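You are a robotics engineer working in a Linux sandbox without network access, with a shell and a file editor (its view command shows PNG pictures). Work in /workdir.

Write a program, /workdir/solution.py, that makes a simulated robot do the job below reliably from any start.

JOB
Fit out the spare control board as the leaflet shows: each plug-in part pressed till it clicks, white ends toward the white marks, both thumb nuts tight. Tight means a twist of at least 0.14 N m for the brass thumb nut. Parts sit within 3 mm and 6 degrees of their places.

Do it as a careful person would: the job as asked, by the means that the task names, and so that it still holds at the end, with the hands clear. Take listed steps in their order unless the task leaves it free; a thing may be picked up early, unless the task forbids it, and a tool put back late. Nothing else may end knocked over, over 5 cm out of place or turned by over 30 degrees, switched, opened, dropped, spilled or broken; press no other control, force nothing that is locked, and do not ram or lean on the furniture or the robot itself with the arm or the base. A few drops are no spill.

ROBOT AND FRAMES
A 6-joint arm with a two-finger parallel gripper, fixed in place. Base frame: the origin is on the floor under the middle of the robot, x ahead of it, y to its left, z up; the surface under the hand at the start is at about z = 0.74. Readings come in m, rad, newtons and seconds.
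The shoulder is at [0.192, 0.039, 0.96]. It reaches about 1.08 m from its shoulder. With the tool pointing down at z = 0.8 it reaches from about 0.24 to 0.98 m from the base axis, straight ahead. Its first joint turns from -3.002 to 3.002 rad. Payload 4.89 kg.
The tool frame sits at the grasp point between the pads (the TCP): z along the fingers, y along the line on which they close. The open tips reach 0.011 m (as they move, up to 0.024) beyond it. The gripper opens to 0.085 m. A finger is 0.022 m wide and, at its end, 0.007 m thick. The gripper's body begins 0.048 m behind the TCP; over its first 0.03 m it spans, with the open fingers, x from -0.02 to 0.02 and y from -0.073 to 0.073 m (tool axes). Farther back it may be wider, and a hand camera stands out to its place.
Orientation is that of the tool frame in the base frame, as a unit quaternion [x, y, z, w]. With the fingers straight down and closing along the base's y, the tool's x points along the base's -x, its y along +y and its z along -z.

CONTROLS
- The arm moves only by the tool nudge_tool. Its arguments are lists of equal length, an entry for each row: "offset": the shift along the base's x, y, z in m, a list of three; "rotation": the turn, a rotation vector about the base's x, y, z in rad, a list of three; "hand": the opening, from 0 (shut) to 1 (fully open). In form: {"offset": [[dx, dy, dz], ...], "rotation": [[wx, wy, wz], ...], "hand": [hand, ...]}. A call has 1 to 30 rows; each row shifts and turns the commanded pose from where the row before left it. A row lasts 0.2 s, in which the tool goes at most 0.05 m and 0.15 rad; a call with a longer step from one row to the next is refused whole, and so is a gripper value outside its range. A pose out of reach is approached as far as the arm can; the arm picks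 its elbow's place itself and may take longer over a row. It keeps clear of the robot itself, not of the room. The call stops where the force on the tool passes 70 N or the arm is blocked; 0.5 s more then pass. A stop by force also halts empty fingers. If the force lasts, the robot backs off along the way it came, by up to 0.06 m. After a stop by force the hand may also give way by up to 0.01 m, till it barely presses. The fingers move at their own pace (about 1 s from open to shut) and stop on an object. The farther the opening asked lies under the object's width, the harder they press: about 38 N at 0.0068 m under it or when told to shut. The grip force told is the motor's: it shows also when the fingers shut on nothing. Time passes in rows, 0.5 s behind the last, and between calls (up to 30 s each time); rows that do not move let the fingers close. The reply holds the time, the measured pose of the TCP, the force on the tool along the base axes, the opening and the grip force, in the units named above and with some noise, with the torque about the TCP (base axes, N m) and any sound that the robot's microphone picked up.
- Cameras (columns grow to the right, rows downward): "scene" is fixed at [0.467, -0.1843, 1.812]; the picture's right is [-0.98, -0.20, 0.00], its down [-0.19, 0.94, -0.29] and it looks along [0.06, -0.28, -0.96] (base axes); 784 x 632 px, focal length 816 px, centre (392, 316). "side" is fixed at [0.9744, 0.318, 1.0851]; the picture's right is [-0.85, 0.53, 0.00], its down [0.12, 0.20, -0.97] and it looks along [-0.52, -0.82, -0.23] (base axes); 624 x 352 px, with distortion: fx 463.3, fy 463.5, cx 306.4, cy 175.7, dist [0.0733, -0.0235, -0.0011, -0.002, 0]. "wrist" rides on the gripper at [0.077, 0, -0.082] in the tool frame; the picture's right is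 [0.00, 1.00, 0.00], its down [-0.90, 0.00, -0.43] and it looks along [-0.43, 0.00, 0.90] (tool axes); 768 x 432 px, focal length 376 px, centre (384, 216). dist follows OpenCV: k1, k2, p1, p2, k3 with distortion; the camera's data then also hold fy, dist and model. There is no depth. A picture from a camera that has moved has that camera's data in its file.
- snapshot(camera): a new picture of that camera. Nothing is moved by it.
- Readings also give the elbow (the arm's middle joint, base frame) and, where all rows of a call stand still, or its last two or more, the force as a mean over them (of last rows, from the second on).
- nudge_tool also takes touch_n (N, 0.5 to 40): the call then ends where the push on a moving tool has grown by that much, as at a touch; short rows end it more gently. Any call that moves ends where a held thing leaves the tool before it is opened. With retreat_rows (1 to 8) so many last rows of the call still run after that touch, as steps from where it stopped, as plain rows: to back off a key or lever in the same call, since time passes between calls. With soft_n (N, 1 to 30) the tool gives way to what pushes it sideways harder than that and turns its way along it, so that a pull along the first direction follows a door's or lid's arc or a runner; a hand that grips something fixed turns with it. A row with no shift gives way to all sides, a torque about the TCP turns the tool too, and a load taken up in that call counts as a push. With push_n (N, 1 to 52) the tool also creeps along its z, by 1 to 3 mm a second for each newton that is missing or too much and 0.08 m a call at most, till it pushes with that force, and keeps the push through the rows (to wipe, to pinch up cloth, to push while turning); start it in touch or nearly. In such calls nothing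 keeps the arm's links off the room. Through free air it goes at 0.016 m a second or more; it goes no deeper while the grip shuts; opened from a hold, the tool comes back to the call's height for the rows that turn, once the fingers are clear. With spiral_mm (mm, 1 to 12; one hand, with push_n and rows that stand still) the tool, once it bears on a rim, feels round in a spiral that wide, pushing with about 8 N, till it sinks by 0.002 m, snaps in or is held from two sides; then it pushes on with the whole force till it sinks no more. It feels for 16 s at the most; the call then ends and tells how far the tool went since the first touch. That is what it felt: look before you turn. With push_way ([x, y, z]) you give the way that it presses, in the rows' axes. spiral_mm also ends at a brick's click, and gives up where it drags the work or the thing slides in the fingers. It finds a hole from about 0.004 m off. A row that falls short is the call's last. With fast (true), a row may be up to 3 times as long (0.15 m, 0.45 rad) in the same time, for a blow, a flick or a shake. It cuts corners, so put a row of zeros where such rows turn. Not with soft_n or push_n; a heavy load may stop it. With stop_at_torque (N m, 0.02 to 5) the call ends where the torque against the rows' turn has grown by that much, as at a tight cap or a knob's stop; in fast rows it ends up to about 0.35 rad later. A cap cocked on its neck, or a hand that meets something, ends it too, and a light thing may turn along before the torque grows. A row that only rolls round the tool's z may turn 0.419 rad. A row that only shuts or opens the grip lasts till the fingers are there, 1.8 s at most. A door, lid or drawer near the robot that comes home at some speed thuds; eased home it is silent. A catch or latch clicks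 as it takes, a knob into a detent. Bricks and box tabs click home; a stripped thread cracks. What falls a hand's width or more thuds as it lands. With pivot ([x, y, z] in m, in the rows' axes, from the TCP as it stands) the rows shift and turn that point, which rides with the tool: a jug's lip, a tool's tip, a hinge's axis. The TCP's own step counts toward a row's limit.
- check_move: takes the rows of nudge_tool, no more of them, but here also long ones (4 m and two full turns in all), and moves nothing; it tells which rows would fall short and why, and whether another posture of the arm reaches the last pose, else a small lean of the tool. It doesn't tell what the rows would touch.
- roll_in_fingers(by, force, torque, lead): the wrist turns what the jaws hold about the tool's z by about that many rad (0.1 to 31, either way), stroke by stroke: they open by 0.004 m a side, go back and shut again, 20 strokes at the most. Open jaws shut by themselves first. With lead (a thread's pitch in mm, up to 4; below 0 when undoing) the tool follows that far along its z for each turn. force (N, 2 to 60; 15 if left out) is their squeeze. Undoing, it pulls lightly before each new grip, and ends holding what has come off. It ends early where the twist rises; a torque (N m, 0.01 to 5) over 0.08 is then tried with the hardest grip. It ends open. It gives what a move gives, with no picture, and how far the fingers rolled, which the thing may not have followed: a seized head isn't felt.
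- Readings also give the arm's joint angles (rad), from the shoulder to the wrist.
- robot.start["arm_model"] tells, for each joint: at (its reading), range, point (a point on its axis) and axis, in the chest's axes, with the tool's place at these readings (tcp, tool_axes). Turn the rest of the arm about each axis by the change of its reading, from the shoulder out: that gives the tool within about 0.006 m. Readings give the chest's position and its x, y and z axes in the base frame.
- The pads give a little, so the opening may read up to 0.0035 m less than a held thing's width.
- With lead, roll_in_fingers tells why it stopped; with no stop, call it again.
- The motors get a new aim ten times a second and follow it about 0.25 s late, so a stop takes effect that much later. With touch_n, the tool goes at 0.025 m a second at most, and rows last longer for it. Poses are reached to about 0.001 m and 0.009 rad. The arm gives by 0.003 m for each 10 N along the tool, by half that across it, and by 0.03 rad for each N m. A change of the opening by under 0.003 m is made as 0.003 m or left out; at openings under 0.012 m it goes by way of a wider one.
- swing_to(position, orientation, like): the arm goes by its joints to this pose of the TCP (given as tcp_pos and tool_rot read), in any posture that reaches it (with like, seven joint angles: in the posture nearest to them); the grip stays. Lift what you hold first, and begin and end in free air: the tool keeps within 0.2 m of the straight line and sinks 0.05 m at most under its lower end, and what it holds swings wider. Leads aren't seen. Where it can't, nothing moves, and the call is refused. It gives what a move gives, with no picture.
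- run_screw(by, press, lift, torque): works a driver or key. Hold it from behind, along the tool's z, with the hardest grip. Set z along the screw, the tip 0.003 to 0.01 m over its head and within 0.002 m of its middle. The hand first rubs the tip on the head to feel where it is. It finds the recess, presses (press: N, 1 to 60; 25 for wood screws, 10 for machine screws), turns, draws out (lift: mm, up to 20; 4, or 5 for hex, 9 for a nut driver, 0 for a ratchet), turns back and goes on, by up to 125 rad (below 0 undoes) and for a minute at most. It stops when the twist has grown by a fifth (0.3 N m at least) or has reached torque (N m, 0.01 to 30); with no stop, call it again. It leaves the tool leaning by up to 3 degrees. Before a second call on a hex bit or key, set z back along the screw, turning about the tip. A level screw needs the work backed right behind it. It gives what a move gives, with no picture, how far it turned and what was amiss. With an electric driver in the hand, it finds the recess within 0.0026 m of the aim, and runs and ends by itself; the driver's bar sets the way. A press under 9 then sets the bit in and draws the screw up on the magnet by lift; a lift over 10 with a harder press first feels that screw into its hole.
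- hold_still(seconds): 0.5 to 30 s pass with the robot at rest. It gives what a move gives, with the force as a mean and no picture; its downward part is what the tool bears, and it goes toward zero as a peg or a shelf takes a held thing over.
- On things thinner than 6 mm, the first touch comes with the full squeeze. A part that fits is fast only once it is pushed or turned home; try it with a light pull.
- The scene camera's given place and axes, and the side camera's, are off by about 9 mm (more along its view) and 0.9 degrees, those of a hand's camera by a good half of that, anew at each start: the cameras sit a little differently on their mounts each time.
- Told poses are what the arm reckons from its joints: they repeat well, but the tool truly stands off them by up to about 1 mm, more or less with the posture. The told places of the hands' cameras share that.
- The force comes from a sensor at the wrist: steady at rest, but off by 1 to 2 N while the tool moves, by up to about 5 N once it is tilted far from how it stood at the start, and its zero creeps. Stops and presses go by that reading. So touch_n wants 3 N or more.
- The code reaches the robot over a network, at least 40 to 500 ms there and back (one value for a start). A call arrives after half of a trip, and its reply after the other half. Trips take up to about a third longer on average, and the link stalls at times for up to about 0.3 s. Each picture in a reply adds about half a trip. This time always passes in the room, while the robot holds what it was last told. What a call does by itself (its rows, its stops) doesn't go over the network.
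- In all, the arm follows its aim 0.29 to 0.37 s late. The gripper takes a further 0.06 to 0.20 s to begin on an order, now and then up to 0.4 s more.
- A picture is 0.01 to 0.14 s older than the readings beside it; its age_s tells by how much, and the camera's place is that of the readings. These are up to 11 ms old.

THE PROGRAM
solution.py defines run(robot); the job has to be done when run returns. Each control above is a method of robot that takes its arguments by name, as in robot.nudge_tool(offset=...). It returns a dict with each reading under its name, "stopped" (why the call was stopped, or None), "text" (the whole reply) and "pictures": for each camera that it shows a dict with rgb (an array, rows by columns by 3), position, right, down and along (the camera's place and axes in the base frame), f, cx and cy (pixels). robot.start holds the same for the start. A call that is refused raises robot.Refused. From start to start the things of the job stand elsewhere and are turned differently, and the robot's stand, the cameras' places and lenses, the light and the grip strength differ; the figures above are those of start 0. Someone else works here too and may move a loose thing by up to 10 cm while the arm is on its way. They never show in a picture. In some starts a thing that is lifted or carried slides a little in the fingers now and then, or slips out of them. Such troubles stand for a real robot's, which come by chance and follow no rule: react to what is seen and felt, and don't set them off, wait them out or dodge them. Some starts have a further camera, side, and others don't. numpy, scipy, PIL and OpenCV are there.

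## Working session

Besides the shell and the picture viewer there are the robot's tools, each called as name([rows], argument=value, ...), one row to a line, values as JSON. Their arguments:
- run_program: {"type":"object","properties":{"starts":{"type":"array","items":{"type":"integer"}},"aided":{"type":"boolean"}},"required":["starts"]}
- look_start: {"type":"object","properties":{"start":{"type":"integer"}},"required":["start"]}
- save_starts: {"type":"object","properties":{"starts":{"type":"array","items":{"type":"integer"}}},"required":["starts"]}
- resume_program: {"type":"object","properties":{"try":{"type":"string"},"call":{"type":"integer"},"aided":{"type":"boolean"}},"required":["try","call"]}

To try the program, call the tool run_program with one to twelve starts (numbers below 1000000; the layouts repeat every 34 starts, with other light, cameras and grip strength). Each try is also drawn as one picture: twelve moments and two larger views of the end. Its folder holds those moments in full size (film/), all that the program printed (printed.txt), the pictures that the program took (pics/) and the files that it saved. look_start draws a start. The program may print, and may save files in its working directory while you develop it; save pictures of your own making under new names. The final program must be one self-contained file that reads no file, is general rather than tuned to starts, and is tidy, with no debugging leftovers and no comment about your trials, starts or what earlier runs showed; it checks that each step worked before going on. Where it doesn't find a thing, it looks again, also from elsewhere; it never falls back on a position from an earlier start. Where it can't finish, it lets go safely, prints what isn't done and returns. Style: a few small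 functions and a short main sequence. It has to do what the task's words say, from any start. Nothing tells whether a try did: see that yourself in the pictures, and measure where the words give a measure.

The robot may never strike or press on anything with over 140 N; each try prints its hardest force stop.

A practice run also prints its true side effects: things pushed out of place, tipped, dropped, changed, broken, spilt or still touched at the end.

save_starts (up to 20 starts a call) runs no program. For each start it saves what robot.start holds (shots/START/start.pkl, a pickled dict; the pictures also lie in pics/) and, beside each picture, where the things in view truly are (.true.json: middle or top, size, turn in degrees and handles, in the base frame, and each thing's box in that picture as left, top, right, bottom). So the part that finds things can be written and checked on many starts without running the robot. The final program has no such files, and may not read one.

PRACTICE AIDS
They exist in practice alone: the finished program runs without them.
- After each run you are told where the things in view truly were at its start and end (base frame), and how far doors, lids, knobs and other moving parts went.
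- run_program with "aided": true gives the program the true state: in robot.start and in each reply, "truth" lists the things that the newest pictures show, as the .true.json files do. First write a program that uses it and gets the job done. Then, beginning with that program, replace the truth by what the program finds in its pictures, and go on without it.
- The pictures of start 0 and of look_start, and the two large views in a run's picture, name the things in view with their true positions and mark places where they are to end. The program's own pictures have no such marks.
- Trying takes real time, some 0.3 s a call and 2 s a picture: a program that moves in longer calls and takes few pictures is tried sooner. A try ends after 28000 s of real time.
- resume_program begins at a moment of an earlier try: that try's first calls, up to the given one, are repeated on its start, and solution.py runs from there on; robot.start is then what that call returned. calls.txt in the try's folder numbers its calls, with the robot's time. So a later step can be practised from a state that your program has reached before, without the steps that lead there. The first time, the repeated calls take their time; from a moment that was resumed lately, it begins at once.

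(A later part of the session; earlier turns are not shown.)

```bash
cd /workdir && cat src/a_geometry.py src/b_models.py src/c_vision.py
```

```text
"""Fit out the control board: drivers, processor, relays, fuses, hood and thumb nuts.

Every thing is a small solid model that is fitted to the pictures. Grasps are chosen against a
height map of those models; a part that lies badly is turned over on a free patch of the table.
Lengths are in mm and angles in degrees; poses are 4x4 matrices in the frame of the board.
"""
from collections import namedtuple
from functools import cached_property, lru_cache
from itertools import product

import cv2
import numpy as np
from numpy.linalg import inv, norm
from scipy.optimize import least_squares
from scipy.spatial.transform import Rotation

X, Y, Z = np.eye(3)
RANDOM = np.random.default_rng(0)


# ---------------------------------------------------------------- geometry

def unit(vectors):
    return vectors / np.maximum(norm(vectors, axis=-1, keepdims=True), 1e-9)


def dot(a, b):
    return (a * b).sum(-1)


def ramp(values, zero, one):
    return np.clip((values - zero) / (one - zero), 0, 1)


def pose(rotation=np.eye(3), place=np.zeros(3)):
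    rotation, place = np.asarray(rotation), np.asarray(place)
    result = np.zeros(np.broadcast_shapes(rotation.shape[:-2], place.shape[:-1]) + (4, 4))
    result[..., :3, :3], result[..., :3, 3], result[..., 3, 3] = rotation, place, 1
    return result


def shift(x=0.0, y=0.0, z=0.0):
    return pose(place=np.stack(np.broadcast_arrays(x, y, z), -1))


def spin(axis, degrees):
    return pose(Rotation.from_rotvec(np.multiply.outer(degrees, axis), degrees=True).as_matrix())


def apply(poses, points):
    return points @ poses[..., :3, :3].swapaxes(-1, -2) + (
        poses[..., None, :3, 3] if poses.ndim > 2 else poses[:3, 3])


def twisted(poses, twist, pivot):
    """The poses shifted by twist[:3] and turned by twist[3:] (rad) about the pivot."""
    turn = Rotation.from_rotvec(twist[..., 3:]).as_matrix()
    return pose(turn, pivot + twist[..., :3] - dot(turn, pivot[..., None, :])) @ poses


def turn_between(a, b):
    """The rotation vector (rad) that takes the orientation of a to that of b."""
    return Rotation.from_matrix(b[..., :3, :3] @ a[..., :3, :3].swapaxes(-1, -2)).as_rotvec()


def angle_between(a, b):
    return np.degrees(norm(turn_between(a, b), axis=-1))


def heading(vector):
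    return np.degrees(np.arctan2(vector[..., 1], vector[..., 0]))


def ball_points(count):
    height = 1 - (2 * np.arange(count) + 1) / count
    around = np.arange(count) * np.pi * (3 - 5 ** 0.5)
    across = np.sqrt(1 - height ** 2)
    return np.c_[across * np.cos(around), across * np.sin(around), height]


def lattice(*axes):
    return np.stack(np.meshgrid(*axes, indexing="ij"), -1).reshape(-1, len(axes))


# ---------------------------------------------------------------- solid models

COLOURS = ("none grey metal hole black white red orange brass yellow green teal blue purple").split()
NONE, GREY, METAL, HOLE, BLACK, WHITE, RED, ORANGE, BRASS, YELLOW, GREEN, TEAL, BLUE, PURPLE = range(14)
DIRECTIONS = ball_points(400)


class Prism:
    """A convex outline drawn up from low to high; with no height it is a printed patch."""

    def __init__(self, outline, low, high, colour, taper=1.0):
        self.colour, self.flat = colour, high == low
        self.bottom = np.c_[outline * taper, np.full(len(outline), low)]
        self.top = np.c_[outline, np.full(len(outline), high + 0.05 * self.flat)]
        self.corners = np.r_[self.bottom, self.top]
        self.sides = unit(np.cross(np.roll(self.top, -1, 0) - self.top, self.top - self.bottom))
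        self.normals = np.r_[self.sides, [Z, -Z]]
        self.offsets = np.r_[dot(self.sides, self.top), self.top[0, 2], -low]

    def cast(self, origins, rays):
        """How far along each ray the prism begins, or infinity."""
        slope = np.tensordot(self.normals, rays, (1, -1)) + 1e-12
        reach = (self.offsets - np.tensordot(origins, self.normals, (-1, 1)))
        reach = np.moveaxis(reach + np.zeros(rays.shape[:-1] + (1,)), -1, 0) / slope
        enter = np.where(slope < 0, reach, -np.inf).max(0)
        leave = np.where(slope > 0, reach, np.inf).min(0)
        return np.where((enter < leave) & (leave > 0), enter, np.inf)

    def edges(self):
        """Each edge as its two ends, the normals of its two faces and whether it is a smooth one."""
        for i, side in enumerate(self.sides):
            j = (i + 1) % len(self.sides)
            yield self.top[i], self.top[j], Z, Z if self.flat else side, False
            if not self.flat:
                yield self.bottom[i], self.bottom[j], -Z, side, False
                yield self.bottom[j], self.top[j], side, self.sides[j], len(self.sides) > 4


def block(x, y, width, depth, low, high, colour):
    outline = np.array([[-1, -1], [1, -1], [1, 1], [-1, 1]]) * [width / 2, depth / 2]
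    return Prism(outline + [x, y], low, high, colour)


def disc(x, y, diameter, low, high, colour, sides=12, taper=1.0):
    around = np.arange(sides) * 2 * np.pi / sides
    return Prism(np.c_[np.cos(around), np.sin(around)] * diameter / 2 + [x, y], low, high, colour, taper)


def draw_evenly(weights, count):
    total = np.cumsum(weights + 1e-12)
    return np.searchsorted(total, (np.arange(count) + 0.5) / count * total[-1])


class Shape:
    """A thing made of prisms, with samples of its edges and of its look from each direction."""

    TELLING = {NONE: 0, GREY: 0.1, METAL: 0.3, WHITE: 2, PURPLE: 4, HOLE: 6}

    def __init__(self, prisms, spacing, samples=64):
        self.prisms, self.spacing, self.samples = prisms, spacing, samples
        self.corners = np.concatenate([prism.corners for prism in prisms])
        self.centre = (self.corners.min(0) + self.corners.max(0)) / 2
        self.radius = norm(self.corners - self.centre, axis=1).max()
        self.colours = np.array([prism.colour for prism in prisms])

    @cached_property
    def edge_samples(self):
        rows = []
        for a, b, first, second, smooth in (e for prism in self.prisms for e in prism.edges()):
            length = norm(b - a)
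            count = max(1, int(length / self.spacing))
            if length > 1.9:
                rows += [(a + (b - a) * (i + 0.5) / count, unit(b - a), first, second, smooth,
                          length / count) for i in range(count)]
        return [np.array(column) for column in zip(*rows)]

    def cast(self, origins, rays):
        return np.array([prism.cast(origins, rays) for prism in self.prisms])

    def edges_seen(self, eye):
        """Points, tangents and lengths of the edge pieces that show from the eye."""
        points, tangents, first, second, smooth, lengths = self.edge_samples
        sight = unit(eye - points)
        facing = np.c_[dot(sight, first), dot(sight, second)] > 0.02
        seen = np.flatnonzero(facing.any(1) & ~(smooth & facing.all(1)))
        lifted = points[seen] + 0.1 * (first + second)[seen]
        seen = seen[np.isinf(self.cast(lifted, sight[seen]).min(0))]
        return points[seen], tangents[seen], lengths[seen]

    @lru_cache(maxsize=None)
    def aspect(self, index):
        """Evenly weighted face and edge samples as seen from one of the DIRECTIONS."""
        way = DIRECTIONS[index]
        across = unit(np.cross(way, [0.3, 0.5, 0.8]))
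        plane = np.array([across, np.cross(way, across)])
        outline = (self.corners - self.centre) @ plane.T
        low, high = outline.min(0), outline.max(0)
        origins = self.centre + lattice(*np.linspace(low, high, 40).T) @ plane + way * self.radius
        depths = self.cast(origins, np.broadcast_to(-way, origins.shape))
        depth, colours = depths.min(0), self.colours[depths.argmin(0)]
        area = np.isfinite(depth) * [self.TELLING.get(c, 1) for c in colours] * np.prod(high - low)
        spots = draw_evenly(area, self.samples)
        points, tangents, lengths = self.edges_seen(self.centre + way * 1e4)
        lengths = lengths * norm(np.cross(tangents, way), axis=1)
        pieces = draw_evenly(lengths, self.samples)
        places = np.r_[origins[spots] - way * np.minimum(depth[spots, None], 1e3), points[pieces]]
        return (np.float32(places.T), np.float32(tangents[pieces].T), colours[spots],
                area.mean(), lengths.sum())


DRIVER_X, RELAY_X, POST_X = (-57, -19, 19, 57), (-22, 18), (-95, 95)
FUSE_X = {RED: 56, BLUE: 83, YELLOW: 110}
PROCESSOR_X, BACK_ROW, FRONT_ROW = -80, 42, -34
PRINT, RIM, SEAT, SHOULDER, STUD, THREAD = 12, 21, 15, 54, 65, 5.3

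BOARD = Shape(
    [block(0, 0, 265, 171, 0, 10.4, TEAL), block(0, 0, 250, 156, 10.4, PRINT, GREEN)]
    + [block(x, 0, 20, 24, 0, 3, TEAL) for x in (-142, 142)]
    + [disc(x, 0, 8, 3, 7, METAL) for x in (-143, 143)]
    + [disc(x, y, 6, PRINT, 14, METAL) for x, y in product((-120, 120), (-72, 72))]
    + [block(x, BACK_ROW, 18, 22.5, PRINT, RIM, BLACK) for x in DRIVER_X]
    + [block(x, 25, 18, 6, PRINT, PRINT, WHITE) for x in DRIVER_X]
    + [block(x, 72, 20.8, 8.4, PRINT, 22, GREEN) for x in DRIVER_X]
    + [disc(x + 13, 14, 5, PRINT, 19, METAL) for x in DRIVER_X]
    + [block(PROCESSOR_X, FRONT_ROW, 21, 48, PRINT, RIM, BLACK),
       block(PROCESSOR_X, -64, 20, 6, PRINT, PRINT, WHITE)]
    + [block(x, FRONT_ROW, 18.3, 21, PRINT, RIM, BLACK) for x in RELAY_X]
    + [block(x, FRONT_ROW, 9.5, 22.5, PRINT, RIM, BLACK) for x in FUSE_X.values()]
    + [block(x, -53, 14, 8, PRINT, PRINT, colour) for colour, x in FUSE_X.items()]
    + [disc(x, BACK_ROW, 10, PRINT, SHOULDER, BRASS) for x in POST_X]
    + [disc(x, BACK_ROW, 5, SHOULDER, STUD, BRASS) for x in POST_X], 4, 250)
MODULE_HOLDER = Shape(
    [block(0, 0, 110, 240, 0, 14, GREY), block(-25.5, -62, 15, 42, 14, 14, BLACK)]
    + [block(x, y, 12.4, 17, 14, 14, BLACK)
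       for x, y in ((-26, 85), (26, 85), (-26, 25), (26, 25), (26, -35), (26, -90))], 5, 150)
HOOD_HOLDER = Shape(
    [block(0, 0, 125, 240, 0, 14, GREY), block(29, 0, 10, 190, 14, 21, NONE)]
    + [block(-37.5, y, 2, 15, 14, 14, BLACK) for y in (5, 50, 95)]
    + [disc(-37.5, y, 4, 14, 32, METAL) for y in (-45, -95)], 5, 150)
HOOD = Shape(
    [block(0, 0, 216, 44, 0, 13, TEAL)]
    + [block(x, 0, 6, 26, 13, 13, NONE) for x in range(-66, 67, 12)]
    + [disc(x, 0, 6, 13, 13, NONE, 8) for x in POST_X], 4, 150)
LEAFLET = Shape(
    [block(0, 148.5, 420, 297, -2, 0, METAL)]
    + [block(100, 47, 106, 71, 0, 0, GREEN),
       Prism(np.array([[-162, 37], [-62, 12], [-39, 62], [-134, 83]]), 0, 0, GREEN)]
    + [block(x, 128, 76, 46, 0, 0, GREEN) for x in (-158, -52, 47)]
    + [block(x, 222, 76, 46, 0, 0, GREEN) for x in (-150, -50, 55, 150)], 10, 200)
LEAFLET_LEAN = 63

DRIVER = Shape([block(0, 0, 12, 16, 0, 6, BLACK), block(0, 0, 16, 22.6, 6, 11.2, BLACK),
                block(0, 0, 16, 22.6, 11.2, 12.7, PURPLE), block(0, 3.1, 14, 15, 12.7, 25.6, METAL),
                block(0, -8.7, 16.8, 5.6, 7, 13, WHITE)], 1.5)
PROCESSOR = Shape([block(0, 0, 15, 41, 0, 6, BLACK), block(0, 0, 20, 48, 6, 11.2, BLACK),
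                   block(0, 0, 20, 48, 11.2, 12.8, BLUE), block(0, 8, 15, 18, 12.8, 16, METAL),
                   block(0, -21.8, 21, 5.6, 7.4, 13, WHITE),
                   block(0, -10, 6, 6, 12.8, 14, BLACK)], 2)
RELAY = Shape([block(0, 0, 12, 15, 0, 6, BLACK), block(0, 0, 17, 20, 6, 28, ORANGE)], 1.5)
NUT = Shape([disc(0, 0, 22, 4.5, 13.5, BRASS, 16), disc(0, 0, 22, 0, 4.5, BRASS, 16, 0.7),
             disc(0, 0, 5.8, 13.5, 13.5, HOLE), disc(0, 0, 5.8, -0.05, 0, HOLE)], 1.5)


def fuse_shape(colour):
    return Shape([block(0, y, 1, 4.8, 0, 6, METAL) for y in (-4.5, 4.5)]
                 + [block(0, 0, 4, 18.4, 6, 16.5, colour), block(0, 0, 5, 19.2, 16.5, 18.5, colour)], 1.2)


def finger_tip(opening):
    """How far the finger tips stand beyond the TCP."""
    return np.sqrt(57.5 ** 2 - (opening / 2 - 5.5) ** 2) - 33


def finger_prisms(opening):
    half, tip = opening / 2, finger_tip(opening)
    parts = ((22, 7.5, tip - 8, tip), (22, 14, tip - 40, tip - 8), (40, 31, -80, tip - 40))
    return [block(0, side * (half + thick / 2), width, thick, low, high, NONE)
            for side in (-1, 1) for width, thick, low, high in parts]


class Thing:
    def __init__(self, shape, place):
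        self.shape, self.pose = shape, place

    @property
    def centre(self):
        return apply(self.pose, self.shape.centre)


# ---------------------------------------------------------------- pictures

HUES = {RED: (2, 9), ORANGE: (21, 9), BRASS: (40, 6), YELLOW: (50, 6), GREEN: (130, 35),
        TEAL: (180, 18), BLUE: (220, 18), PURPLE: (280, 35)}
WARM = (ORANGE, BRASS, YELLOW)
FAR = 10000


class Camera:
    def __init__(self, place, focal, middle, size):
        self.pose, self.focal, self.middle, self.size = place, focal, np.array(middle), np.array(size)

    def project(self, points):
        local = apply(inv(self.pose), points)
        return local[..., :2] / np.maximum(local[..., 2:], 1) * self.focal + self.middle

    def depth(self, points):
        return (points - self.pose[:3, 3]) @ self.pose[:3, 2]

    def rays(self, pixels):
        flat = (pixels - self.middle) / self.focal
        return flat @ self.pose[:3, :2].T + self.pose[:3, 2]

    def on_level(self, pixels, height):
        rays = self.rays(pixels)
        return self.pose[:3, 3] + rays * (height - self.pose[2, 3]) / np.minimum(rays[..., 2:], -1e-3)

    def window(self, points, margin=0):
        pixels = self.project(points)
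        low = np.clip(pixels.min(0) - margin, 0, self.size).astype(int)
        return low, np.clip(pixels.max(0) + margin + 2, 0, self.size).astype(int)

    def render(self, things):
        """The depth and the colour that the things' models give each pixel."""
        depths = np.full(self.size[::-1], np.inf, np.float32)
        colours = np.zeros(self.size[::-1], np.uint8)
        for thing in things:
            local = Camera(inv(thing.pose) @ self.pose, self.focal, self.middle, self.size)
            for prism in thing.shape.prisms:
                (left, top), (right, bottom) = local.window(prism.corners)
                pixels = np.moveaxis(np.mgrid[top:bottom, left:right][::-1], 0, -1)
                depth = prism.cast(local.pose[:3, 3], local.rays(pixels))
                nearer = depth < depths[top:bottom, left:right]
                depths[top:bottom, left:right][nearer] = depth[nearer]
                colours[top:bottom, left:right][nearer] = prism.colour
        return depths, colours


class View(Camera):
    """A picture. The mount corrects the camera's told place; the cover hides what lies behind it."""

    def __init__(self, picture, base, mount=np.eye(4), cover=()):
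        axes = Rotation.from_matrix(np.transpose([picture[k] for k in ("right", "down", "along")]))
        self.told = base @ pose(axes.as_matrix(), np.multiply(picture["position"], 1000))
        self.rgb = picture["rgb"]
        super().__init__(self.told @ mount, picture["f"], [picture["cx"] - 0.5, picture["cy"] - 0.5],
                         self.rgb.shape[1::-1])
        self.hide(cover)

    def hide(self, cover):
        self.cover = list(cover)
        self.cover_depth = np.float16(cv2.erode(np.minimum(self.render(cover)[0], FAR), np.ones((7, 7))))

    @property
    @lru_cache(maxsize=3)
    def linear(self):
        return cv2.GaussianBlur((np.float32(self.rgb) / 255) ** 2.2, (0, 0), 0.6)

    @property
    @lru_cache(maxsize=3)
    def tones(self):
        """Hue, vividness, brightness and coloured glare, judged against the grey of the table."""
        image = cv2.GaussianBlur(np.float32(self.rgb), (0, 0), 0.6)
        _, saturation, value = cv2.split(cv2.cvtColor(image, cv2.COLOR_RGB2HSV))
        grey = (saturation < 0.3) & (value > 50) & (value < 245) & (self.cover_depth == FAR)
        cast = np.median(image[grey][::7] / value[grey][::7, None], 0) if grey.any() else np.ones(3)
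        image = np.minimum(image / np.float32(cast / cast.max()), 255)
        hue, saturation, value = cv2.split(cv2.cvtColor(image, cv2.COLOR_RGB2HSV))
        vivid = ramp(saturation, 0.2, 0.4) * ramp(saturation * value, 8, 20)
        glare = ramp(value, 245, 253) * ramp(saturation, 0.05, 0.15)
        level = np.where(grey, value, np.median(value[grey]) if grey.any() else value)
        level = cv2.resize(cv2.medianBlur(np.uint8(level[::4, ::4]), 31), tuple(self.size))
        return np.float16([hue, vivid, value / np.maximum(level, 10), glare])

    def likeness(self, colour, crop=np.s_[:, :]):
        """From -1 to 1, how well each pixel goes with the colour."""
        hue, vivid, light, glare = (np.float32(tone[crop]) for tone in self.tones)
        if colour in HUES:
            middle, spread = HUES[colour]
            off = abs((hue - middle + 180) % 360 - 180)
            bleached = 0.75 * glare * (hue > middle) * (hue < 66) * (colour in WARM)
            return 1.7 * np.maximum(vivid * ramp(off, 1.6 * spread, 0.7 * spread), bleached) - 0.7
        if colour == HOLE:
            return 1.6 * ramp(light, 0.7, 0.35) - 0.6
        plain = {BLACK: 1.6 * ramp(light, 0.85, 0.4) - 0.6,
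                 WHITE: ramp(light, 1.0, 1.3) - 0.2 - 0.6 * ramp(light, 0.7, 0.4),
                 GREY: ramp(light, 1.1, 0.8) - 0.5}.get(colour, 0)
        return plain * (1 - vivid) - 0.7 * vivid

    @property
    @lru_cache(maxsize=3)
    def outlines(self):
        """Thin edges as two maps: their strength times the cosine and sine of twice their angle."""
        image = np.log(cv2.GaussianBlur(np.float32(self.rgb), (0, 0), 0.8) + 25)
        dx, dy = (cv2.Sobel(image, -1, *order, scale=1 / 8) for order in ((1, 0), (0, 1)))
        double = np.stack([dot(dx, dx) - dot(dy, dy), 2 * dot(dx, dy)])
        size = np.hypot(*double) + 1e-9
        angle = np.arctan2(double[1], double[0]) / 2
        rows, columns = np.indices(size.shape, np.float32)
        crest = np.all([size >= cv2.remap(size, columns + s * np.cos(angle), rows + s * np.sin(angle),
                                          cv2.INTER_LINEAR) for s in (-1, 1)], 0)
        return np.float16(double / size * crest * ramp(np.sqrt(size), 0.015, 0.09))

    def edge_offsets(self, pixels, normals, reach):
        """How far along each normal the nearest clear edge lies, and how clear it is."""
        steps = np.arange(-reach - 1.5, reach + 1.6, 0.5)
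        lines = pixels[:, None] + steps[:, None] * normals[:, None]
        beside = normals[:, None, ::-1] * [1, -1]
        profile = sum(cv2.remap(self.linear, np.float32(lines + k * beside), None, cv2.INTER_CUBIC)
                      for k in (-1, 0, 1)) / 3
        slope = norm(profile[:, 2:] - profile[:, :-2], axis=-1)
        slope *= 116 / np.maximum(profile.mean((1, 2)), 0.005)[:, None] ** 0.55
        before, here, after, steps = slope[:, :-2], slope[:, 1:-1], slope[:, 2:], steps[2:-2]
        peak = (here >= before) & (here >= after)
        best = (here * peak * np.exp(-0.5 * (steps / (0.6 * reach)) ** 2)).argmax(1)
        a, b, c = (values[np.arange(len(best)), best] for values in (before, here, after))
        offsets = steps[best] + 0.25 * np.clip((a - c) / (a - 2 * b + c - 1e-6), -1, 1)
        return offsets, ramp(b, 2, 14) * peak.any(1)


# ---------------------------------------------------------------- fitting models to pictures

FREE, LEVEL, FLAT = (1, 1, 1, 1, 1, 1), (1, 1, 1, 0, 0, 1), (1, 1, 0, 0, 0, 1)
SHIFTS, ACROSS, UP_DOWN = (1, 1, 1, 0, 0, 0), (1, 1, 0, 0, 0, 0), (0, 1, 0, 0, 0, 0)


class Evidence:
    """Rates poses of one shape against the part of one view around some points."""

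    def __init__(self, shape, view, around, backdrop=()):
        self.shape, self.view = shape, view
        self.scale = view.focal / max(np.median(view.depth(around)), 50)
        self.low, high = view.window(around, 1.3 * shape.radius * self.scale)
        self.low = np.minimum(self.low, view.size - 3)
        high = np.maximum(high, self.low + 3)
        crop = np.s_[self.low[1]:high[1], self.low[0]:high[0]]
        self.camera = Camera(view.pose, view.focal, view.middle - self.low, high - self.low)
        depth, known = self.camera.render(backdrop)
        self.depth = np.float16(np.minimum(depth + 3, view.cover_depth[crop]))
        self.depth[[0, -1]] = self.depth[:, [0, -1]] = 0
        self.colours = np.unique(shape.colours)
        layers = [np.minimum(view.likeness(colour, crop),
                             1 - cv2.dilate(np.uint8(known == colour), np.ones((5, 5))) * (colour > METAL))
                  for colour in self.colours]
        self.sharp = np.int8(np.round(np.array([*view.outlines[:, crop[0], crop[1]], *layers]) * 127))
        self.layer = np.searchsorted(self.colours, np.arange(len(COLOURS))) + 2
        self.blur(0)

    def blur(self, size):
        sigma = max(size * self.scale, 0.8)
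        maps = np.array([cv2.GaussianBlur(layer, (0, 0), sigma) for layer in np.float32(self.sharp) / 127])
        maps[:2] *= 2.5 * np.sqrt(0.8 * sigma)
        self.maps = np.float16(maps)

    def rate(self, poses):
        """How well the colours and the edges of each pose suit the view."""
        shape, count = self.shape, self.shape.samples
        local = inv(self.view.pose) @ poses
        eyes = -dot(local[:, :3, :3].swapaxes(1, 2), local[:, None, :3, 3]) - shape.centre
        used, which = np.unique((eyes @ DIRECTIONS.T).argmax(1), return_inverse=True)
        places, tangents, colours, area, length = (
            np.array(column)[which] for column in zip(*map(shape.aspect, used)))
        local = np.float32(local[:, :3])
        points = local[..., :3] @ places + local[..., 3:]
        flat = points[:, :2] / np.maximum(points[:, 2:], 1)
        u, v = (np.clip(flat[:, i] * np.float32(self.camera.focal) + np.float32(self.camera.middle[i] + 0.5),
                        0, self.camera.size[i] - 1).astype(np.int32) for i in (0, 1))
        cell = v * np.int32(self.camera.size[0]) + u
        shown = points[:, 2] < self.depth.take(cell)
        faces = np.float32(self.maps.take(self.layer[colours] * self.depth.size + cell[:, :count]))
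        tangents = local[..., :3] @ tangents
        du, dv = (tangents[:, :2] - flat[..., count:] * tangents[:, 2:]).swapaxes(0, 1)
        edges = (self.maps[0].take(cell[:, count:]) * (dv * dv - du * du)
                 - self.maps[1].take(cell[:, count:]) * 2 * du * dv) / (du * du + dv * dv + 1e-6)
        return ((faces * shown[:, :count]).mean(1) * area / shape.radius ** 2
                + (edges * shown[:, count:]).mean(1) * length / shape.radius / 5)


def rate(evidence, poses):
    batches = np.array_split(poses, len(poses) // 400 + 1)
    return np.concatenate([np.mean([each.rate(batch) for each in evidence], 0) for batch in batches])


def distinct(shape, poses, scores, apart, count):
    """Indices of the best poses whose corners lie apart from those of any better one."""
    axes = np.array([Z]) if shape is NUT else np.eye(3)
    corners = apply(poses, shape.centre + np.r_[axes, -axes] * shape.radius * 0.7)
    left, kept = np.argsort(-scores), []
    while len(left) and len(kept) < count:
        kept.append(left[0])
        left = left[norm(corners[left] - corners[left[0]], axis=-1).max(1) > apart]
    return np.array(kept)


def climb(evidence, poses, freedom, stages, axes=np.eye(3)):
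    """Improve many poses at once by random steps, from blurred evidence to sharp, keeping the best."""
    shape = evidence[0].shape
    for size, rounds, count in stages:
        for each in evidence:
            each.blur(size)
        scores = rate(evidence, poses)
        tries = max(1, 300 // len(poses))
        for _ in range(rounds):
            spread = size * np.repeat([0.8, 1.2 / shape.radius], 3) * RANDOM.uniform(0.3, 1.5)
            trials = np.tile(poses, (tries, 1, 1))
            twist = (RANDOM.normal(size=(len(trials), 6)) * spread * freedom) @ np.kron(np.eye(2), axes.T)
            trials = twisted(trials, twist, apply(trials, shape.centre[None])[:, 0])
            rated = np.r_[scores, rate(evidence, trials)]
            best = rated.reshape(tries + 1, -1).argmax(0) * len(poses) + np.arange(len(poses))
            poses, scores = np.r_[poses, trials][best], rated[best]
        kept = distinct(shape, poses, scores, 1.5 * size, count)
        poses, scores = poses[kept], scores[kept]
    return poses, scores


def edge_terms(thing, view, reach, pivot):
    """For each visible edge sample: how a twist about the pivot moves it, its offset and its weight."""
    points, tangents, _ = thing.shape.edges_seen(apply(inv(thing.pose), view.pose[:3, 3]))
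    points, tangents = apply(thing.pose, points), tangents @ thing.pose[:3, :3].T
    pixels, depth = view.project(points), view.depth(points)
    u, v = np.clip(pixels, 0, view.size - 1).astype(int).T
    shown = ((pixels > 5) & (pixels < view.size - 6)).all(1) & (depth > 20)
    shown &= view.cover_depth[v, u] > depth
    if not shown.any():
        return np.zeros((0, 6)), np.zeros(0), np.zeros(0)
    points, tangents, pixels = points[shown], tangents[shown], pixels[shown]
    normals = unit(view.project(points + 0.1 * tangents) - pixels)[:, ::-1] * [1, -1]
    slopes = np.stack([dot(view.project(points + 0.01 * axis) - pixels, normals) for axis in (X, Y, Z)], 1) * 100
    return np.c_[slopes, np.cross(points - pivot, slopes)], *view.edge_offsets(pixels, normals, reach)


def robust_step(slopes, offsets, weights, reach, stiffness, pull=0):
    step = np.zeros(slopes.shape[1])
    for _ in range(5):
        trust = weights / (1 + ((offsets - slopes @ step) / (0.25 * reach)) ** 2)
        step = np.linalg.solve(slopes.T @ (slopes * trust[:, None]) + stiffness,
                               slopes.T @ (trust * offsets) + pull)
    return step


def refine(thing, views, freedom=FREE, reaches=(3, 2, 2), axes=np.eye(3)):
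    """Pull the thing's edges onto those in the views, along the free axes only."""
    basis = np.kron(np.eye(2), axes) * np.repeat([1, 1 / thing.shape.radius], 3) * freedom
    for reach in reaches:
        pivot = thing.centre
        slopes, offsets, weights = map(np.concatenate, zip(*(edge_terms(thing, v, reach, pivot) for v in views)))
        step = robust_step(slopes @ basis, offsets, weights, reach, 2 * np.eye(6))
        thing.pose = twisted(thing.pose, basis @ step, pivot)
    return float(np.sum(weights * (abs(offsets) < 1)) / max(len(weights), 20))


def track(thing, view, freedom, backdrop=()):
    """Follow a thing across the view; says how far it has gone, or infinity if it does not show."""
    axes, before = view.pose[:3, :3], thing.centre
    evidence = [Evidence(thing.shape, view, before + 5 * DIRECTIONS, backdrop)]
    moved = climb(evidence, thing.pose[None], freedom, [(1.2, 3, 1), (0.6, 4, 1)], axes)[0][0]
    guesses = [Thing(thing.shape, thing.pose), Thing(thing.shape, moved)]
    support = np.array([refine(guess, [view], freedom, axes=axes) for guess in guesses])
    if support.max() < 0.33:
        return np.inf
    thing.pose = guesses[np.argmax(support + [0.06, 0])].pose
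    return norm(thing.centre - before)
```

```bash
cd /workdir && cat src/d_arm.py src/e_look.py src/f_parts.py
```

```text
# ---------------------------------------------------------------- room for the hand

WALL = 380
OVERHEAD = Camera(shift(50, -50, 1e5) @ spin(X, 180), 1e5, [750, 550], [1500, 1100])


def hand_down(yaw, pitch=0.0):
    """The fingers pointing down; a positive pitch leans the hand with its camera on the high side."""
    return spin(Z, yaw) @ spin(Y, np.add(pitch, 180))


def lean(poses):
    return np.degrees(np.arccos(np.clip(-poses[..., 2, 2], -1, 1)))


@lru_cache(maxsize=None)
def hand_points(opening):
    """Points on the fingers, and coarser ones on the knuckles, the gripper's body and the camera."""
    prisms = finger_prisms(opening)
    body = [block(0, 0, 40, 130 + opening / 5, -110, -65, NONE), block(62, 0, 70, 36, -125, -62, NONE)]
    body += [disc(0, 0, 107 if z > -120 else 90, z - 15, z, NONE, 16) for z in range(-82, -190, -30)]
    fingers = Shape(prisms[:2] + prisms[3:5], 2.6)
    coarse = Shape([prisms[2], prisms[5], *body], 14)
    return [np.r_[shape.corners, shape.edge_samples[0]] for shape in (fingers, coarse)]


class Ground:
    """The height map of some things on the bench, kept in tenths of a mm."""

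    def __init__(self, things):
        self.height = np.int16(np.maximum(np.float32(OVERHEAD.pose[2, 3]) - OVERHEAD.render(things)[0], 0) * 10 + 0.5)
        self.height[:int(OVERHEAD.project(Y * WALL)[1])] = 20000
        self.widened = {}

    def heights(self, x, y, margin):
        """The heights there with all things widened by the margin, or narrowed if it is negative."""
        if margin not in self.widened:
            widen = cv2.dilate if margin >= 0 else cv2.erode
            self.widened[margin] = widen(self.height, np.ones((2 * abs(margin) + 1,) * 2))
        left, back = np.float32(OVERHEAD.on_level(np.zeros(2), 0)[:2])
        tenths = cv2.remap(self.widened[margin], x - left, back - y, cv2.INTER_NEAREST, None, cv2.BORDER_REPLICATE)
        return tenths / np.float32(10)

    def under(self, points, margin=0):
        """The greatest height within the margin of each point."""
        x, y = (np.float32(points[..., i]).reshape(len(points) if points.ndim > 1 else 1, -1) for i in (0, 1))
        return self.heights(x, y, margin).reshape(points.shape[:-1])[()]

    def gap(self, poses, points, margin):
        """How far the points, carried by each of the poses, could sink before they meet the ground."""
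        points, rows = np.float32(np.c_[points, np.ones(len(points))].T), np.float32(poses).reshape(-1, 4, 4)
        gaps = np.zeros(len(rows))
        for first in range(0, len(rows), 200):
            x, y, z = (rows[first:first + 200, i] @ points for i in range(3))
            gaps[first:first + 200] = (z - self.heights(x, y, margin)).min(1)
        return gaps.reshape(poses.shape[:-2])[()]

    def room(self, poses, opening, margin):
        """How far the hand at each pose could sink before it comes too near to something."""
        fingers, body = hand_points(round(opening))
        return np.minimum(self.gap(poses, fingers, margin), self.gap(poses, body, margin + 6) - 2.5)


# ---------------------------------------------------------------- the arm

class Arm:
    """The robot, with poses in the bench's frame."""

    def __init__(self, robot):
        self.robot, self.reply = robot, robot.start
        self.base, self.mount, self.fingers = shift(z=-740), np.eye(4), np.eye(4)
        self.aim, self.opening, self.load, self.clicks = self.pose, 85, None, 0
        model = robot.start["arm_model"]
        joints = np.add(model["point"], robot.start["chest position"]) * 1000
        side, along = np.array(model["axis"][1]), np.array(model["tool_axes"][2])
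        hand = np.subtract(model["tcp"], model["point"][5]) * 1000
        self.shoulder, self.offset = joints[0], (joints[5] - joints[0]) @ side
        self.upper, self.fore = (norm(np.cross(joints[b] - joints[a], side)) for a, b in ((1, 3), (3, 4)))
        self.hand_length, self.wrist_length = hand @ along, norm(np.cross(hand, along))
        self.lens = inv(self.pose) @ View(robot.start["pictures"]["wrist"], self.base).told

    @property
    def pose(self):
        rotation = Rotation.from_quat(self.reply["tool_rot"]).as_matrix()
        return self.base @ pose(rotation, np.multiply(self.reply["tcp_pos"], 1000)) @ self.fingers

    @property
    def width(self):
        return self.reply["gripper_width"] * 1000

    def rebase(self, origin):
        self.base, self.aim = inv(origin) @ self.base, inv(origin) @ self.aim

    def posture(self, poses):
        """For tool poses: the joint angles (rad) and points along the forearm and the wrist."""
        local = inv(self.base) @ poses
        x, z = local[..., :3, 0], local[..., :3, 2]
        centre = local[..., :3, 3] - self.hand_length * z - self.shoulder
        radius = np.maximum(norm(centre[..., :2], axis=-1), self.offset)
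        pan = np.radians(heading(centre)) - np.arcsin(self.offset / radius)
        out = np.stack([np.cos(pan), np.sin(pan), 0 * pan], -1)
        side = np.cross(Z, out)
        link = unit(np.cross(z, side))
        wrist = centre - self.wrist_length * link
        ahead, up = dot(wrist, out), wrist[..., 2]
        stretch = (ahead ** 2 + up ** 2 - self.upper ** 2 - self.fore ** 2) / (2 * self.upper * self.fore)
        elbow = np.arccos(np.clip(stretch, -1, 1))
        lift = np.arctan2(ahead, up) - np.arctan2(self.fore * np.sin(elbow), self.upper + self.fore * np.cos(elbow))
        angles = [pan, lift, elbow, lift + elbow + np.arctan2(link[..., 2], dot(link, out)),
                  np.arccos(np.clip(dot(z, side), -1, 1)), np.arctan2(dot(np.cross(x, link), z), -dot(link, x))]
        bend = self.upper * (np.sin(lift)[..., None] * out + np.cos(lift)[..., None] * Z)
        cuff = wrist - self.offset * side
        points = np.stack([centre, wrist, cuff, 0.65 * cuff + 0.35 * bend], -2) + self.shoulder
        return np.stack(angles, -1), apply(self.base, points)

    def slack(self, poses, ground):
        """Roughly how many rad each pose is from a joint's stop, the robot's stand or the ground."""
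        angles, points = self.posture(poses)
        joints = np.minimum(angles - [-2.9, -0.5, 0.21, 0, 0.45, -2.95], [2.9, 1.9, 2.65, 4.3, 2.45, 2.95] - angles)
        off_stand = norm((poses - self.base)[..., :2, 3], axis=-1) - 330
        off_ground = ground.gap(pose(place=points), np.zeros((1, 3)), 60).min(-1) - 75
        return np.minimum(joints.min(-1), np.minimum(off_stand, off_ground) / 100)

    def reaches(self, poses, ground):
        return self.slack(poses, ground) > 0

    def drawn_in(self, poses):
        """The poses, brought toward the robot as far as the length of the arm demands."""
        spokes = self.posture(poses)[1][:, 2] - apply(self.base, self.shoulder)
        longest = np.sqrt(np.maximum((0.994 * (self.upper + self.fore)) ** 2 - spokes[:, 2:] ** 2, 0))
        level = spokes * [1, 1, 0]
        return pose(place=unit(level) * np.minimum(longest - norm(level, axis=1, keepdims=True), 0)) @ poses

    def follow(self, poses, **options):
        """Go through the poses, a row for each; says whether nothing stopped the hand."""
        for first in range(0, len(poses), 30):
            aims = np.array([self.aim, *poses[first:first + 30]])
            rows = inv(self.base) @ aims @ inv(self.fingers)
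            self.reply = self.robot.nudge_tool(
                offset=(np.diff(rows[:, :3, 3], axis=0) / 1000).tolist(),
                rotation=turn_between(rows[:-1], rows[1:]).tolist(),
                hand=[self.opening / 85] * (len(rows) - 1), **options)
            self.aim = aims[-1]
            self.clicks += "snap" in self.reply["text"]
            if self.reply["stopped"] or "out of reach" in self.reply["text"]:
                self.aim = self.pose
                return False
        return True

    def line(self, start, goal, step=45.0):
        count = int(max(norm((goal - start)[:3, 3]) / step, angle_between(start, goal) / 8.4)) + 1
        share = np.arange(1, count + 1)[:, None] / count
        twist = np.r_[(goal - start)[:3, 3], turn_between(start, goal)]
        return list(twisted(start, share * twist, start[:3, 3]))

    def move(self, goal, step=45.0, **options):
        return self.follow(self.line(self.aim, goal, step), **options)

    def grip(self, opening):
        self.opening = float(np.clip(opening, 0, 85))
        self.follow([self.aim] * 2)

    def close_in(self, goal, way, distances):
        """Come warily to the goal from along the way, leg by leg, making up for the joints' lag."""
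        return all(self.move(self.aim @ inv(self.pose) @ shift(*way * distance) @ goal, 3, touch_n=6)
                   for distance in distances)

    def feel(self, way, distance):
        """Sink against the way till something is touched; says whether it was."""
        return not self.move(shift(*way * -distance) @ self.aim, 1, touch_n=3.5)

    def press(self, force, **options):
        """Push straight down with that force; says how far the hand has sunk."""
        before = self.pose[2, 3]
        self.follow([self.aim] * 10, push_n=force, push_way=[0, 0, -1], **options)
        self.aim = self.pose
        return before - self.pose[2, 3]

    def crossing(self, start, goal):
        """Poses that lead round the robot from start to goal and keep the last joint off its stops."""
        ends = np.array([start, goal])
        pan, roll = self.posture(ends)[0][:, [0, 5]].T
        tilts = unit(np.cross(ends[:, :3, 2], Z)) * np.radians(lean(ends))[:, None]
        yaws = heading(-(Rotation.from_rotvec(-tilts).as_matrix() @ ends[:, :3, :3])[:, :, 0])
        yaws[1] -= 360 * np.round((np.diff(yaws) - np.degrees(np.diff(pan - roll)))[0] / 360)
        pivot = apply(self.base, self.shoulder) * [1, 1, 0]
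        spokes = ends[:, :3, 3] - pivot
        bearings = np.unwrap(np.radians(heading(spokes)))
        table = np.c_[norm(spokes[:, :2], axis=1), bearings, spokes[:, 2], yaws, tilts]
        length = max(norm(spokes[1] - spokes[0]) / 40,
                     (abs(yaws[1] - yaws[0]) + np.degrees(norm(tilts[1] - tilts[0]))) / 8.3)
        rows = np.linspace(*table, int(length) + 2)
        places = pivot + np.c_[rows[:, 0] * np.cos(rows[:, 1]), rows[:, 0] * np.sin(rows[:, 1]), rows[:, 2]]
        return self.drawn_in(pose(Rotation.from_rotvec(rows[:, 4:]).as_matrix(), places) @ hand_down(rows[:, 3]))

    def travel(self, goal, ground, headroom=30):
        """Rise, cross over and sink to the goal, as low as the ground allows."""
        start, best = self.aim, None
        for level in (0, 60, 80, 100, 125, 150, 190, 240, 300, 360):
            across = self.crossing(*(shift(z=max(level - end[2, 3], 0)) @ end for end in (start, goal)))
            room = ground.room(across, max(self.width, self.opening), 10).min()
            if self.load is not None:
                room = min(room, ground.gap(across, self.load, 15).min())
            merit = min(room, headroom) - 30 * (~self.reaches(across, ground)).mean()
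            if best is None or merit > best[0]:
                best = merit, across
            if merit >= headroom:
                break
        across = best[1]
        over = [row for a, b in zip(across, across[1:]) for row in self.line(a, b, 48)]
        return self.follow([*self.line(start, across[0], 25), *over, *self.line(across[-1], goal, 25), goal])

    def look(self):
        hand = Thing(Shape(finger_prisms(self.width), 2), self.pose)
        return View(self.robot.snapshot(camera="wrist")["pictures"]["wrist"], self.base, self.mount, [hand])


# ---------------------------------------------------------------- looking

def viewpoints(arm, ground, target, distance, pitches=range(-10, 61, 12)):
    """Hand poses from which the camera looks at the target, and the directions they see it from."""
    yaw, pitch = lattice(np.arange(0, 360, 15), pitches).T
    hands = hand_down(yaw, pitch)
    cameras = hands @ arm.lens @ arm.mount
    ways = -unit(cameras[:, :3, 2] - 0.1 * cameras[:, :3, 1])
    hands[:, :3, 3] = target + ways * distance - cameras[:, :3, 3]
    sight = target + ways[:, None] * np.arange(12, distance, 4)[:, None]
    usable = arm.reaches(hands, ground) & (ground.room(hands, 85, 10) > 25) & (sight[..., 2] > ground.under(sight) - 4).all(1)
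    return hands[usable], ways[usable]


def effort(arm, poses):
    """Roughly the seconds that it takes to get to each pose."""
    return abs(arm.posture(poses)[0] - arm.posture(arm.aim)[0]).max(-1) * 1.5


def look_at(arm, ground, target, distance, earlier=(), slant=0):
    """A view of the target from about that slant, away from the directions of the earlier views."""
    for farther in (1, 1.15, 1.35, 1.7, 2.2):
        hands, ways = viewpoints(arm, ground, target, distance * farther)
        if len(hands):
            cost = abs(np.degrees(np.arccos(ways[:, 2])) - slant) + 3 * effort(arm, hands)
            for view in earlier:
                apart = np.degrees(np.arccos(np.clip(ways @ unit(view.pose[:3, 3] - target), -1, 1)))
                cost += 2 * np.maximum(1.6 * slant - apart, 0)
            arm.travel(hands[cost.argmin()], ground)
            break
    return arm.look()


def stand_off(arm, ground, target, yaw, pitch, distance):
    """Aim the camera at the target with the hand as near that yaw as it can be; says whether it got there."""
    hands, _ = viewpoints(arm, ground, target, distance, [pitch])
    return len(hands) > 0 and arm.travel(hands[angle_between(hands, hand_down(yaw, pitch)).argmin()], ground)


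def spots_of(view, colours, size):
    """Places on the table where the view shows a patch of the colours of about that size."""
    mask = np.float32(np.max([view.likeness(colour) for colour in colours], 0) > 0)
    rows, columns = np.nonzero(cv2.GaussianBlur(mask, (0, 0), size * view.focal / view.pose[2, 3]) > 0.5)
    return view.on_level(np.c_[columns, rows], 12) * [1, 1, 0]


def find_flat(shape, views, seeds, backdrop=(), first=15):
    """The best pose of a large thing among those that the seeds lead to by sliding on the table."""
    around = apply(seeds, shape.centre[None])[:, 0]
    evidence = [Evidence(shape, view, around, backdrop) for view in views]
    stages = [(first, 6, 100), (7, 10, 20), (3, 10, 5), (1.5, 10, 1)]
    poses, scores = climb(evidence, seeds, FLAT, stages)
    return Thing(shape, poses[0]), scores[0]


def scatter(places, count=1500):
    return pose(place=places[RANDOM.integers(len(places), size=count)]) @ spin(Z, RANDOM.uniform(0, 360, count))


def pad_faces(opening):
    """The light side faces of the two pads that the wrist camera sees, as printed patches."""
    middle = finger_tip(opening) - 20.9
    return Shape([block(-middle, side * (opening / 2 + 4.1), 32.8, 5.2, 11, 11, METAL) for side in (-1, 1)], 1.2)


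def sightings(thing, view):
    """Where the view shows the fitted thing's edges: model points and their pixels."""
    points = thing.shape.edges_seen(apply(inv(thing.pose), view.pose[:3, 3]))[0]
    pixels = view.project(apply(thing.pose, points))
    inside = ((pixels > 0) & (pixels < view.size)).all(1)
    return points[inside], pixels[inside]


def board_in(view):
    """The board's pose as this one view has it, or None."""
    seeds = shift(*RANDOM.normal(0, [12, 12, 8], (200, 3)).T) @ spin(Z, RANDOM.normal(0, 2, 200))
    evidence = [Evidence(BOARD, view, BOARD.corners)]
    board = Thing(BOARD, climb(evidence, seeds, [1, 1, 1, 0, 0, 0.5], [(6, 6, 20), (3, 8, 4), (1.5, 10, 1)])[0][0])
    return board if refine(board, [view], reaches=(5, 4, 3, 2, 2, 2)) > 0.4 else None


def solve_mount(views):
    """The correction of the camera's mount and the board's pose that agree best with all views."""
    seen = [(view, *sightings(board, view)) for view in views if (board := board_in(view))]
    if len(seen) < 4:
        return None

    def unpack(values):
        return twisted(np.eye(4), values.reshape(2, 6) * np.repeat([1, 0.005], 3), np.zeros(3))

    def misfit(values):
        mount, board = unpack(values)
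        errors = [Camera(view.told @ mount, view.focal, view.middle, view.size).project(apply(board, points)) - pixels
                  for view, points, pixels in seen]
        return np.r_[np.concatenate(errors)[::5].ravel(), 0.1 * values[:6], 5 * values[9:11]]

    return tuple(unpack(least_squares(misfit, np.zeros(12), loss="soft_l1", f_scale=0.5).x))


def finger_offset(view, hand, opening):
    """How far the pads show from where the hand's pose puts them, in the tool's axes."""
    expected = hand @ spin(Y, 90)
    pads = Thing(pad_faces(opening), expected)
    view.hide([])
    refine(pads, [view], ACROSS, (7, 5, 3), view.pose[:3, :3])
    refine(pads, [view], SHIFTS, (3, 2, 2))
    return (pads.pose - expected)[:3, 3] @ hand[:3, :3]


def tour_board(arm, ground):
    """Views of the board from all sides, each with the hand's pose and opening."""
    for yaw, pitch, distance, arm.opening in (
            (90, 25, 240, 85), (180, 25, 210, 85), (270, 25, 240, 85), (0, 25, 210, 85),
            (0, 55, 190, 40), (90, 0, 190, 40), (180, 55, 190, 20), (270, 45, 190, 20)):
        if stand_off(arm, ground, 30 * Z, yaw, pitch, distance):
            yield arm.look(), arm.pose, arm.width
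    arm.opening = 85


def calibrate(arm, ground):
    """Move the frame onto the board, and measure how the wrist camera and the fingers truly sit."""
    for swing in (-40, 80, -40):
        scene = View(arm.robot.snapshot(camera="scene")["pictures"]["scene"], arm.base)
        spots = spots_of(scene, (GREEN, TEAL), 30)
        board, score = find_flat(BOARD, [scene], scatter(spots)) if len(spots) else (None, 0)
        if score > 2:
            arm.rebase(board.pose)
            shots = list(tour_board(arm, ground))
            if solution := solve_mount([view for view, _, _ in shots]):
                arm.mount, origin = solution
                for view, _, _ in shots:
                    view.pose = view.told @ arm.mount
                arm.fingers = shift(*np.median([finger_offset(*shot) for shot in shots], 0))
                arm.lens, arm.aim = inv(arm.fingers) @ arm.lens, arm.aim @ arm.fingers
                arm.rebase(origin)
                return True
        aside = arm.base @ spin(Z, swing) @ inv(arm.base) @ shift(z=max(330 - arm.aim[2, 3], 0)) @ arm.aim
        arm.travel(aside, Ground([]))
    return False


def leaflet_views(arm, ground):
    for x, yaw, pitch, distance in ((-150, 60, -25, 330), (0, 90, -20, 400), (150, 120, -25, 330)):
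        stand_off(arm, ground, np.array([x, 170, 110]), yaw, pitch, distance)
        yield arm.look()


def find_fixtures(views, fronts, board):
    """The leaflet and the two holders; the hood, where it shows, points to its holder."""
    seeds = shift(*RANDOM.uniform([-200, 120], [200, 240], (800, 2)).T) @ spin(Z, RANDOM.uniform(-15, 15, 800))
    leaflet, _ = find_flat(LEAFLET, fronts, seeds @ spin(X, LEAFLET_LEAN), [board])
    refine(leaflet, views + fronts, FLAT, (6, 4, 3, 2))
    anywhere = lattice(np.arange(-450, 500, 10), np.arange(-300, 200, 10), [0])
    anywhere = anywhere[(abs(anywhere[:, :2]) > [170, 130]).any(1)]
    holder, _ = find_flat(MODULE_HOLDER, views, scatter(anywhere, 3000), [board, leaflet])
    teal = np.concatenate([anywhere[::50]] + [spots_of(view, [TEAL], 8) for view in views])
    teal = teal[(abs(teal[:, :2]) > [150, 100]).any(1)]
    hood, _ = find_flat(HOOD, views, shift(z=21) @ scatter(teal, 500), [board], 8)
    seeds = shift(z=-21) @ hood.pose @ spin(Z, np.repeat([90, -90], 50)) @ shift(x=RANDOM.normal(-29, 4, 100))
    elsewhere = scatter(anywhere[norm(anywhere - holder.centre, axis=1) > 130], 3000)
    fits = [find_flat(HOOD_HOLDER, views, starts, [board, hood], blur) for starts, blur in ((seeds, 4), (elsewhere, 15))]
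    return [leaflet, holder, max(fits, key=lambda fit: fit[1])[0]]


# ---------------------------------------------------------------- kinds of parts

def grounded(shape, poses, level=0.0):
    """The poses raised or lowered till the shape stands on that level."""
    return shift(z=level - apply(poses, shape.corners)[..., 2].min(-1)) @ poses


def centred(shape, poses, places):
    return pose(poses[..., :3, :3], places - poses[..., :3, :3] @ shape.centre)


def face_grips(axis, width, low, high):
    """Tool poses whose pads cover enough of a face, and how poor a hold each of them gives."""
    low, high, tip = np.array(low), np.array(high), finger_tip(width)
    step = 1 if high[2] - low[2] < 4 else 3
    flip, angle, aside, depth = lattice([0, 180], np.arange(0, 360, 10), np.arange(-12, 13, step),
                                        np.arange(-step, 4.6 * step, step / 2)).T
    square = pose(np.c_[np.cross(axis, Z), axis, Z], (low + high) / 2)
    grips = square @ spin(Z, flip) @ spin(Y, angle) @ shift(aside, 0, depth - tip)
    across, up = lattice(*[np.linspace(0.05, 0.95, 10)] * 2).T
    points = low + (high - low) * np.c_[across, across, up]
    local = apply(np.float32(inv(grips)), np.float32(points))
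    inside = np.minimum(11 - abs(local[..., 0]), tip - local[..., 2])
    share = ramp(inside, -0.3, 0.7)
    area = norm((high - low)[:2]) * (high - low)[2]
    off_centre = norm(share @ np.float32(points) / (share.sum(1, keepdims=True) + 1e-9) - points.mean(0), axis=1)
    costs = 2 * ramp(share.mean(1) * area, min(area, 200), 0) ** 2 + off_centre / 8 + (aside / 25) ** 2
    usable = (share.mean(1) * area > min(0.18 * area, 35)) & (inside.max(1) > 1.8)
    return grips[usable], np.full(usable.sum(), width), costs[usable]


class Kind:
    """A kind of part: the colours that betray it, its seats on the board, the ways it rests on a
    table, and its faces for the pads (closing axis, width and two corners). It looks alike after
    each of its turns about z. A kind that goes on the posts is held squarely from above."""

    def __init__(self, name, shape, colours, seats, rests, faces, turns=1, on_posts=False):
        self.name, self.shape, self.colours, self.faces, self.on_posts = name, shape, colours, faces, on_posts
        self.seats = [shift(*seat) for seat in seats]
        self.rests = grounded(shape, np.array(rests))
        self.alike = spin(Z, np.arange(turns) * 360 / turns)

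    @cached_property
    def grips(self):
        """Tool poses in the part's frame, their widths and their costs."""
        return [np.concatenate(column) for column in zip(*(face_grips(*face) for face in self.faces))]

    def nearest_rest(self, place):
        ups = (self.rests[:, None] @ self.alike)[..., 2, :3].reshape(-1, 3) @ place[:3, :3].T
        up = ups[ups[:, 2].argmax()]
        turn = spin(unit(np.cross(up, Z)), np.degrees(np.arccos(min(up[2], 1))))
        return centred(self.shape, turn @ place, apply(place, self.shape.centre))


DRIVERS = Kind("stepper driver", DRIVER, [PURPLE, BLACK], [(x, BACK_ROW, SEAT) for x in DRIVER_X],
               [*spin(Y, [0, 96, -96, 180]), *spin(X, [118, -93])],
               [(X, 16.6, (0, -11.3, 6), (0, 11.3, 12.7)), (Y, 22.7, (-8, 0, 6), (8, 0, 12.7))])
PROCESSORS = Kind("processor", PROCESSOR, [BLUE, BLACK], [(PROCESSOR_X, FRONT_ROW, SEAT)],
                  spin(Y, [0, 65, -65, 88, -88, 180]),
                  [(X, 20.8, (0, -12, 6), (0, 12, 12.8)), (Y, 48.6, (-10, 0, 6), (10, 0, 12.8))])
RELAYS = Kind("relay", RELAY, [ORANGE], [(x, FRONT_ROW, SEAT) for x in RELAY_X],
              [*spin(Y, [0, 90, 180]), spin(X, 90)],
              [(X, 17, (0, -10, 6), (0, 10, 28)), (Y, 20, (-8.5, 0, 6), (8.5, 0, 28))], 2)
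FUSES = [Kind(f"{COLOURS[colour]} fuse", fuse_shape(colour), [colour], [(x, FRONT_ROW, SEAT)], spin(Y, [87]),
              [(Y, 19.2, (-2.5, 0, 14.6), (2.5, 0, 18.5)), (X, 5, (0, -9, 6), (0, 9, 18.5))], 2)
         for colour, x in FUSE_X.items()]
HOODS = Kind("hood", HOOD, [TEAL], [(0, BACK_ROW, 43)], spin(Y, [0]), [(Y, 44, (-11, 0, 1), (11, 0, 13))], 2, True)
NUTS = Kind("thumb nut", NUT, [BRASS], [(x, BACK_ROW, 56) for x in POST_X], spin(Y, [0, 90, 180]),
            [(Y, 21.7, (-3, 0, 4.5), (3, 0, 13.5))], 16, True)
KINDS = [DRIVERS, PROCESSORS, RELAYS, *FUSES, HOODS, NUTS]


class Part(Thing):
    def __init__(self, kind, place):
        super().__init__(kind.shape, place)
        self.kind, self.merit, self.held, self.seated = kind, 0.0, None, False


def fit_part(kind, views, spot, backdrop, ground, expected=None):
    """The part near the spot in the pose that best suits the views, the ground and what was expected."""
    shape, rough = kind.shape, max(3, kind.shape.radius / 15)
    evidence = [Evidence(shape, view, spot + 12 * DIRECTIONS, backdrop) for view in views]

    def search(turns, freedom, count):
        scatter = RANDOM.normal(0, np.maximum(np.ptp(shape.corners, axis=0) / 9, 3), (len(turns), 3))
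        seeds = centred(shape, turns, spot) @ pose(place=scatter)
        seeds = seeds if freedom is FREE else grounded(shape, seeds, ground.under(spot, int(shape.radius / 7)))
        stages = [(rough, 4, 40 * count), (rough / 1.5, 7, 15 * count), (1.2, 9, 4 * count), (0.6, 10, count)]
        return [Part(kind, found) for found in climb(evidence, seeds, freedom, stages)[0]]

    tumbled = search(pose(Rotation.random(2000, RANDOM).as_matrix()), FREE, 8)
    resting = [Part(kind, kind.nearest_rest(tumbled[0].pose))]
    yaws, count = np.arange(0, 360, 45 / shape.radius), round(rough / 3)
    resting += [fit for rest in kind.rests for fit in search(spin(Z, yaws) @ rest, FLAT, count)]
    resting += [] if expected is None else [Part(kind, expected)]
    fits = tumbled + resting
    merit = np.array([refine(fit, views, LEVEL if fit in resting else FREE) for fit in fits])
    poses = np.array([fit.pose for fit in fits])
    for each in evidence:
        each.blur(0)
    on_level = np.ptp(ground.under(apply(poses, shape.edge_samples[0]), 2), axis=1) < 1
    gaps = np.clip(0, *(ground.gap(poses, shape.edge_samples[0], margin) for margin in (1, -2)))
    merit += rate(evidence, poses) + [fit in resting for fit in fits] * (0.1 + 0.4 * on_level)
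    merit -= 0.3 * ramp(abs(gaps), 1.5, 3.5) + 0.5 * ramp(abs(gaps), 7, 12)
    if expected is not None:
        merit += 0.4 * ramp(angle_between(poses, expected), 25, 10)
    best = merit.argmax()
    if on_level[best] and abs(gaps[best]) < 2:
        fits[best].pose = shift(z=-gaps[best]) @ poses[best]
    betrayed = sum((view.likeness(colour)[view.render([fits[best]])[1] == colour] > 0.1).sum()
                   for view in views for colour in (kind.colours[0], WHITE))
    fits[best].merit = merit[best] - (betrayed < 10)
    return fits[best]
```

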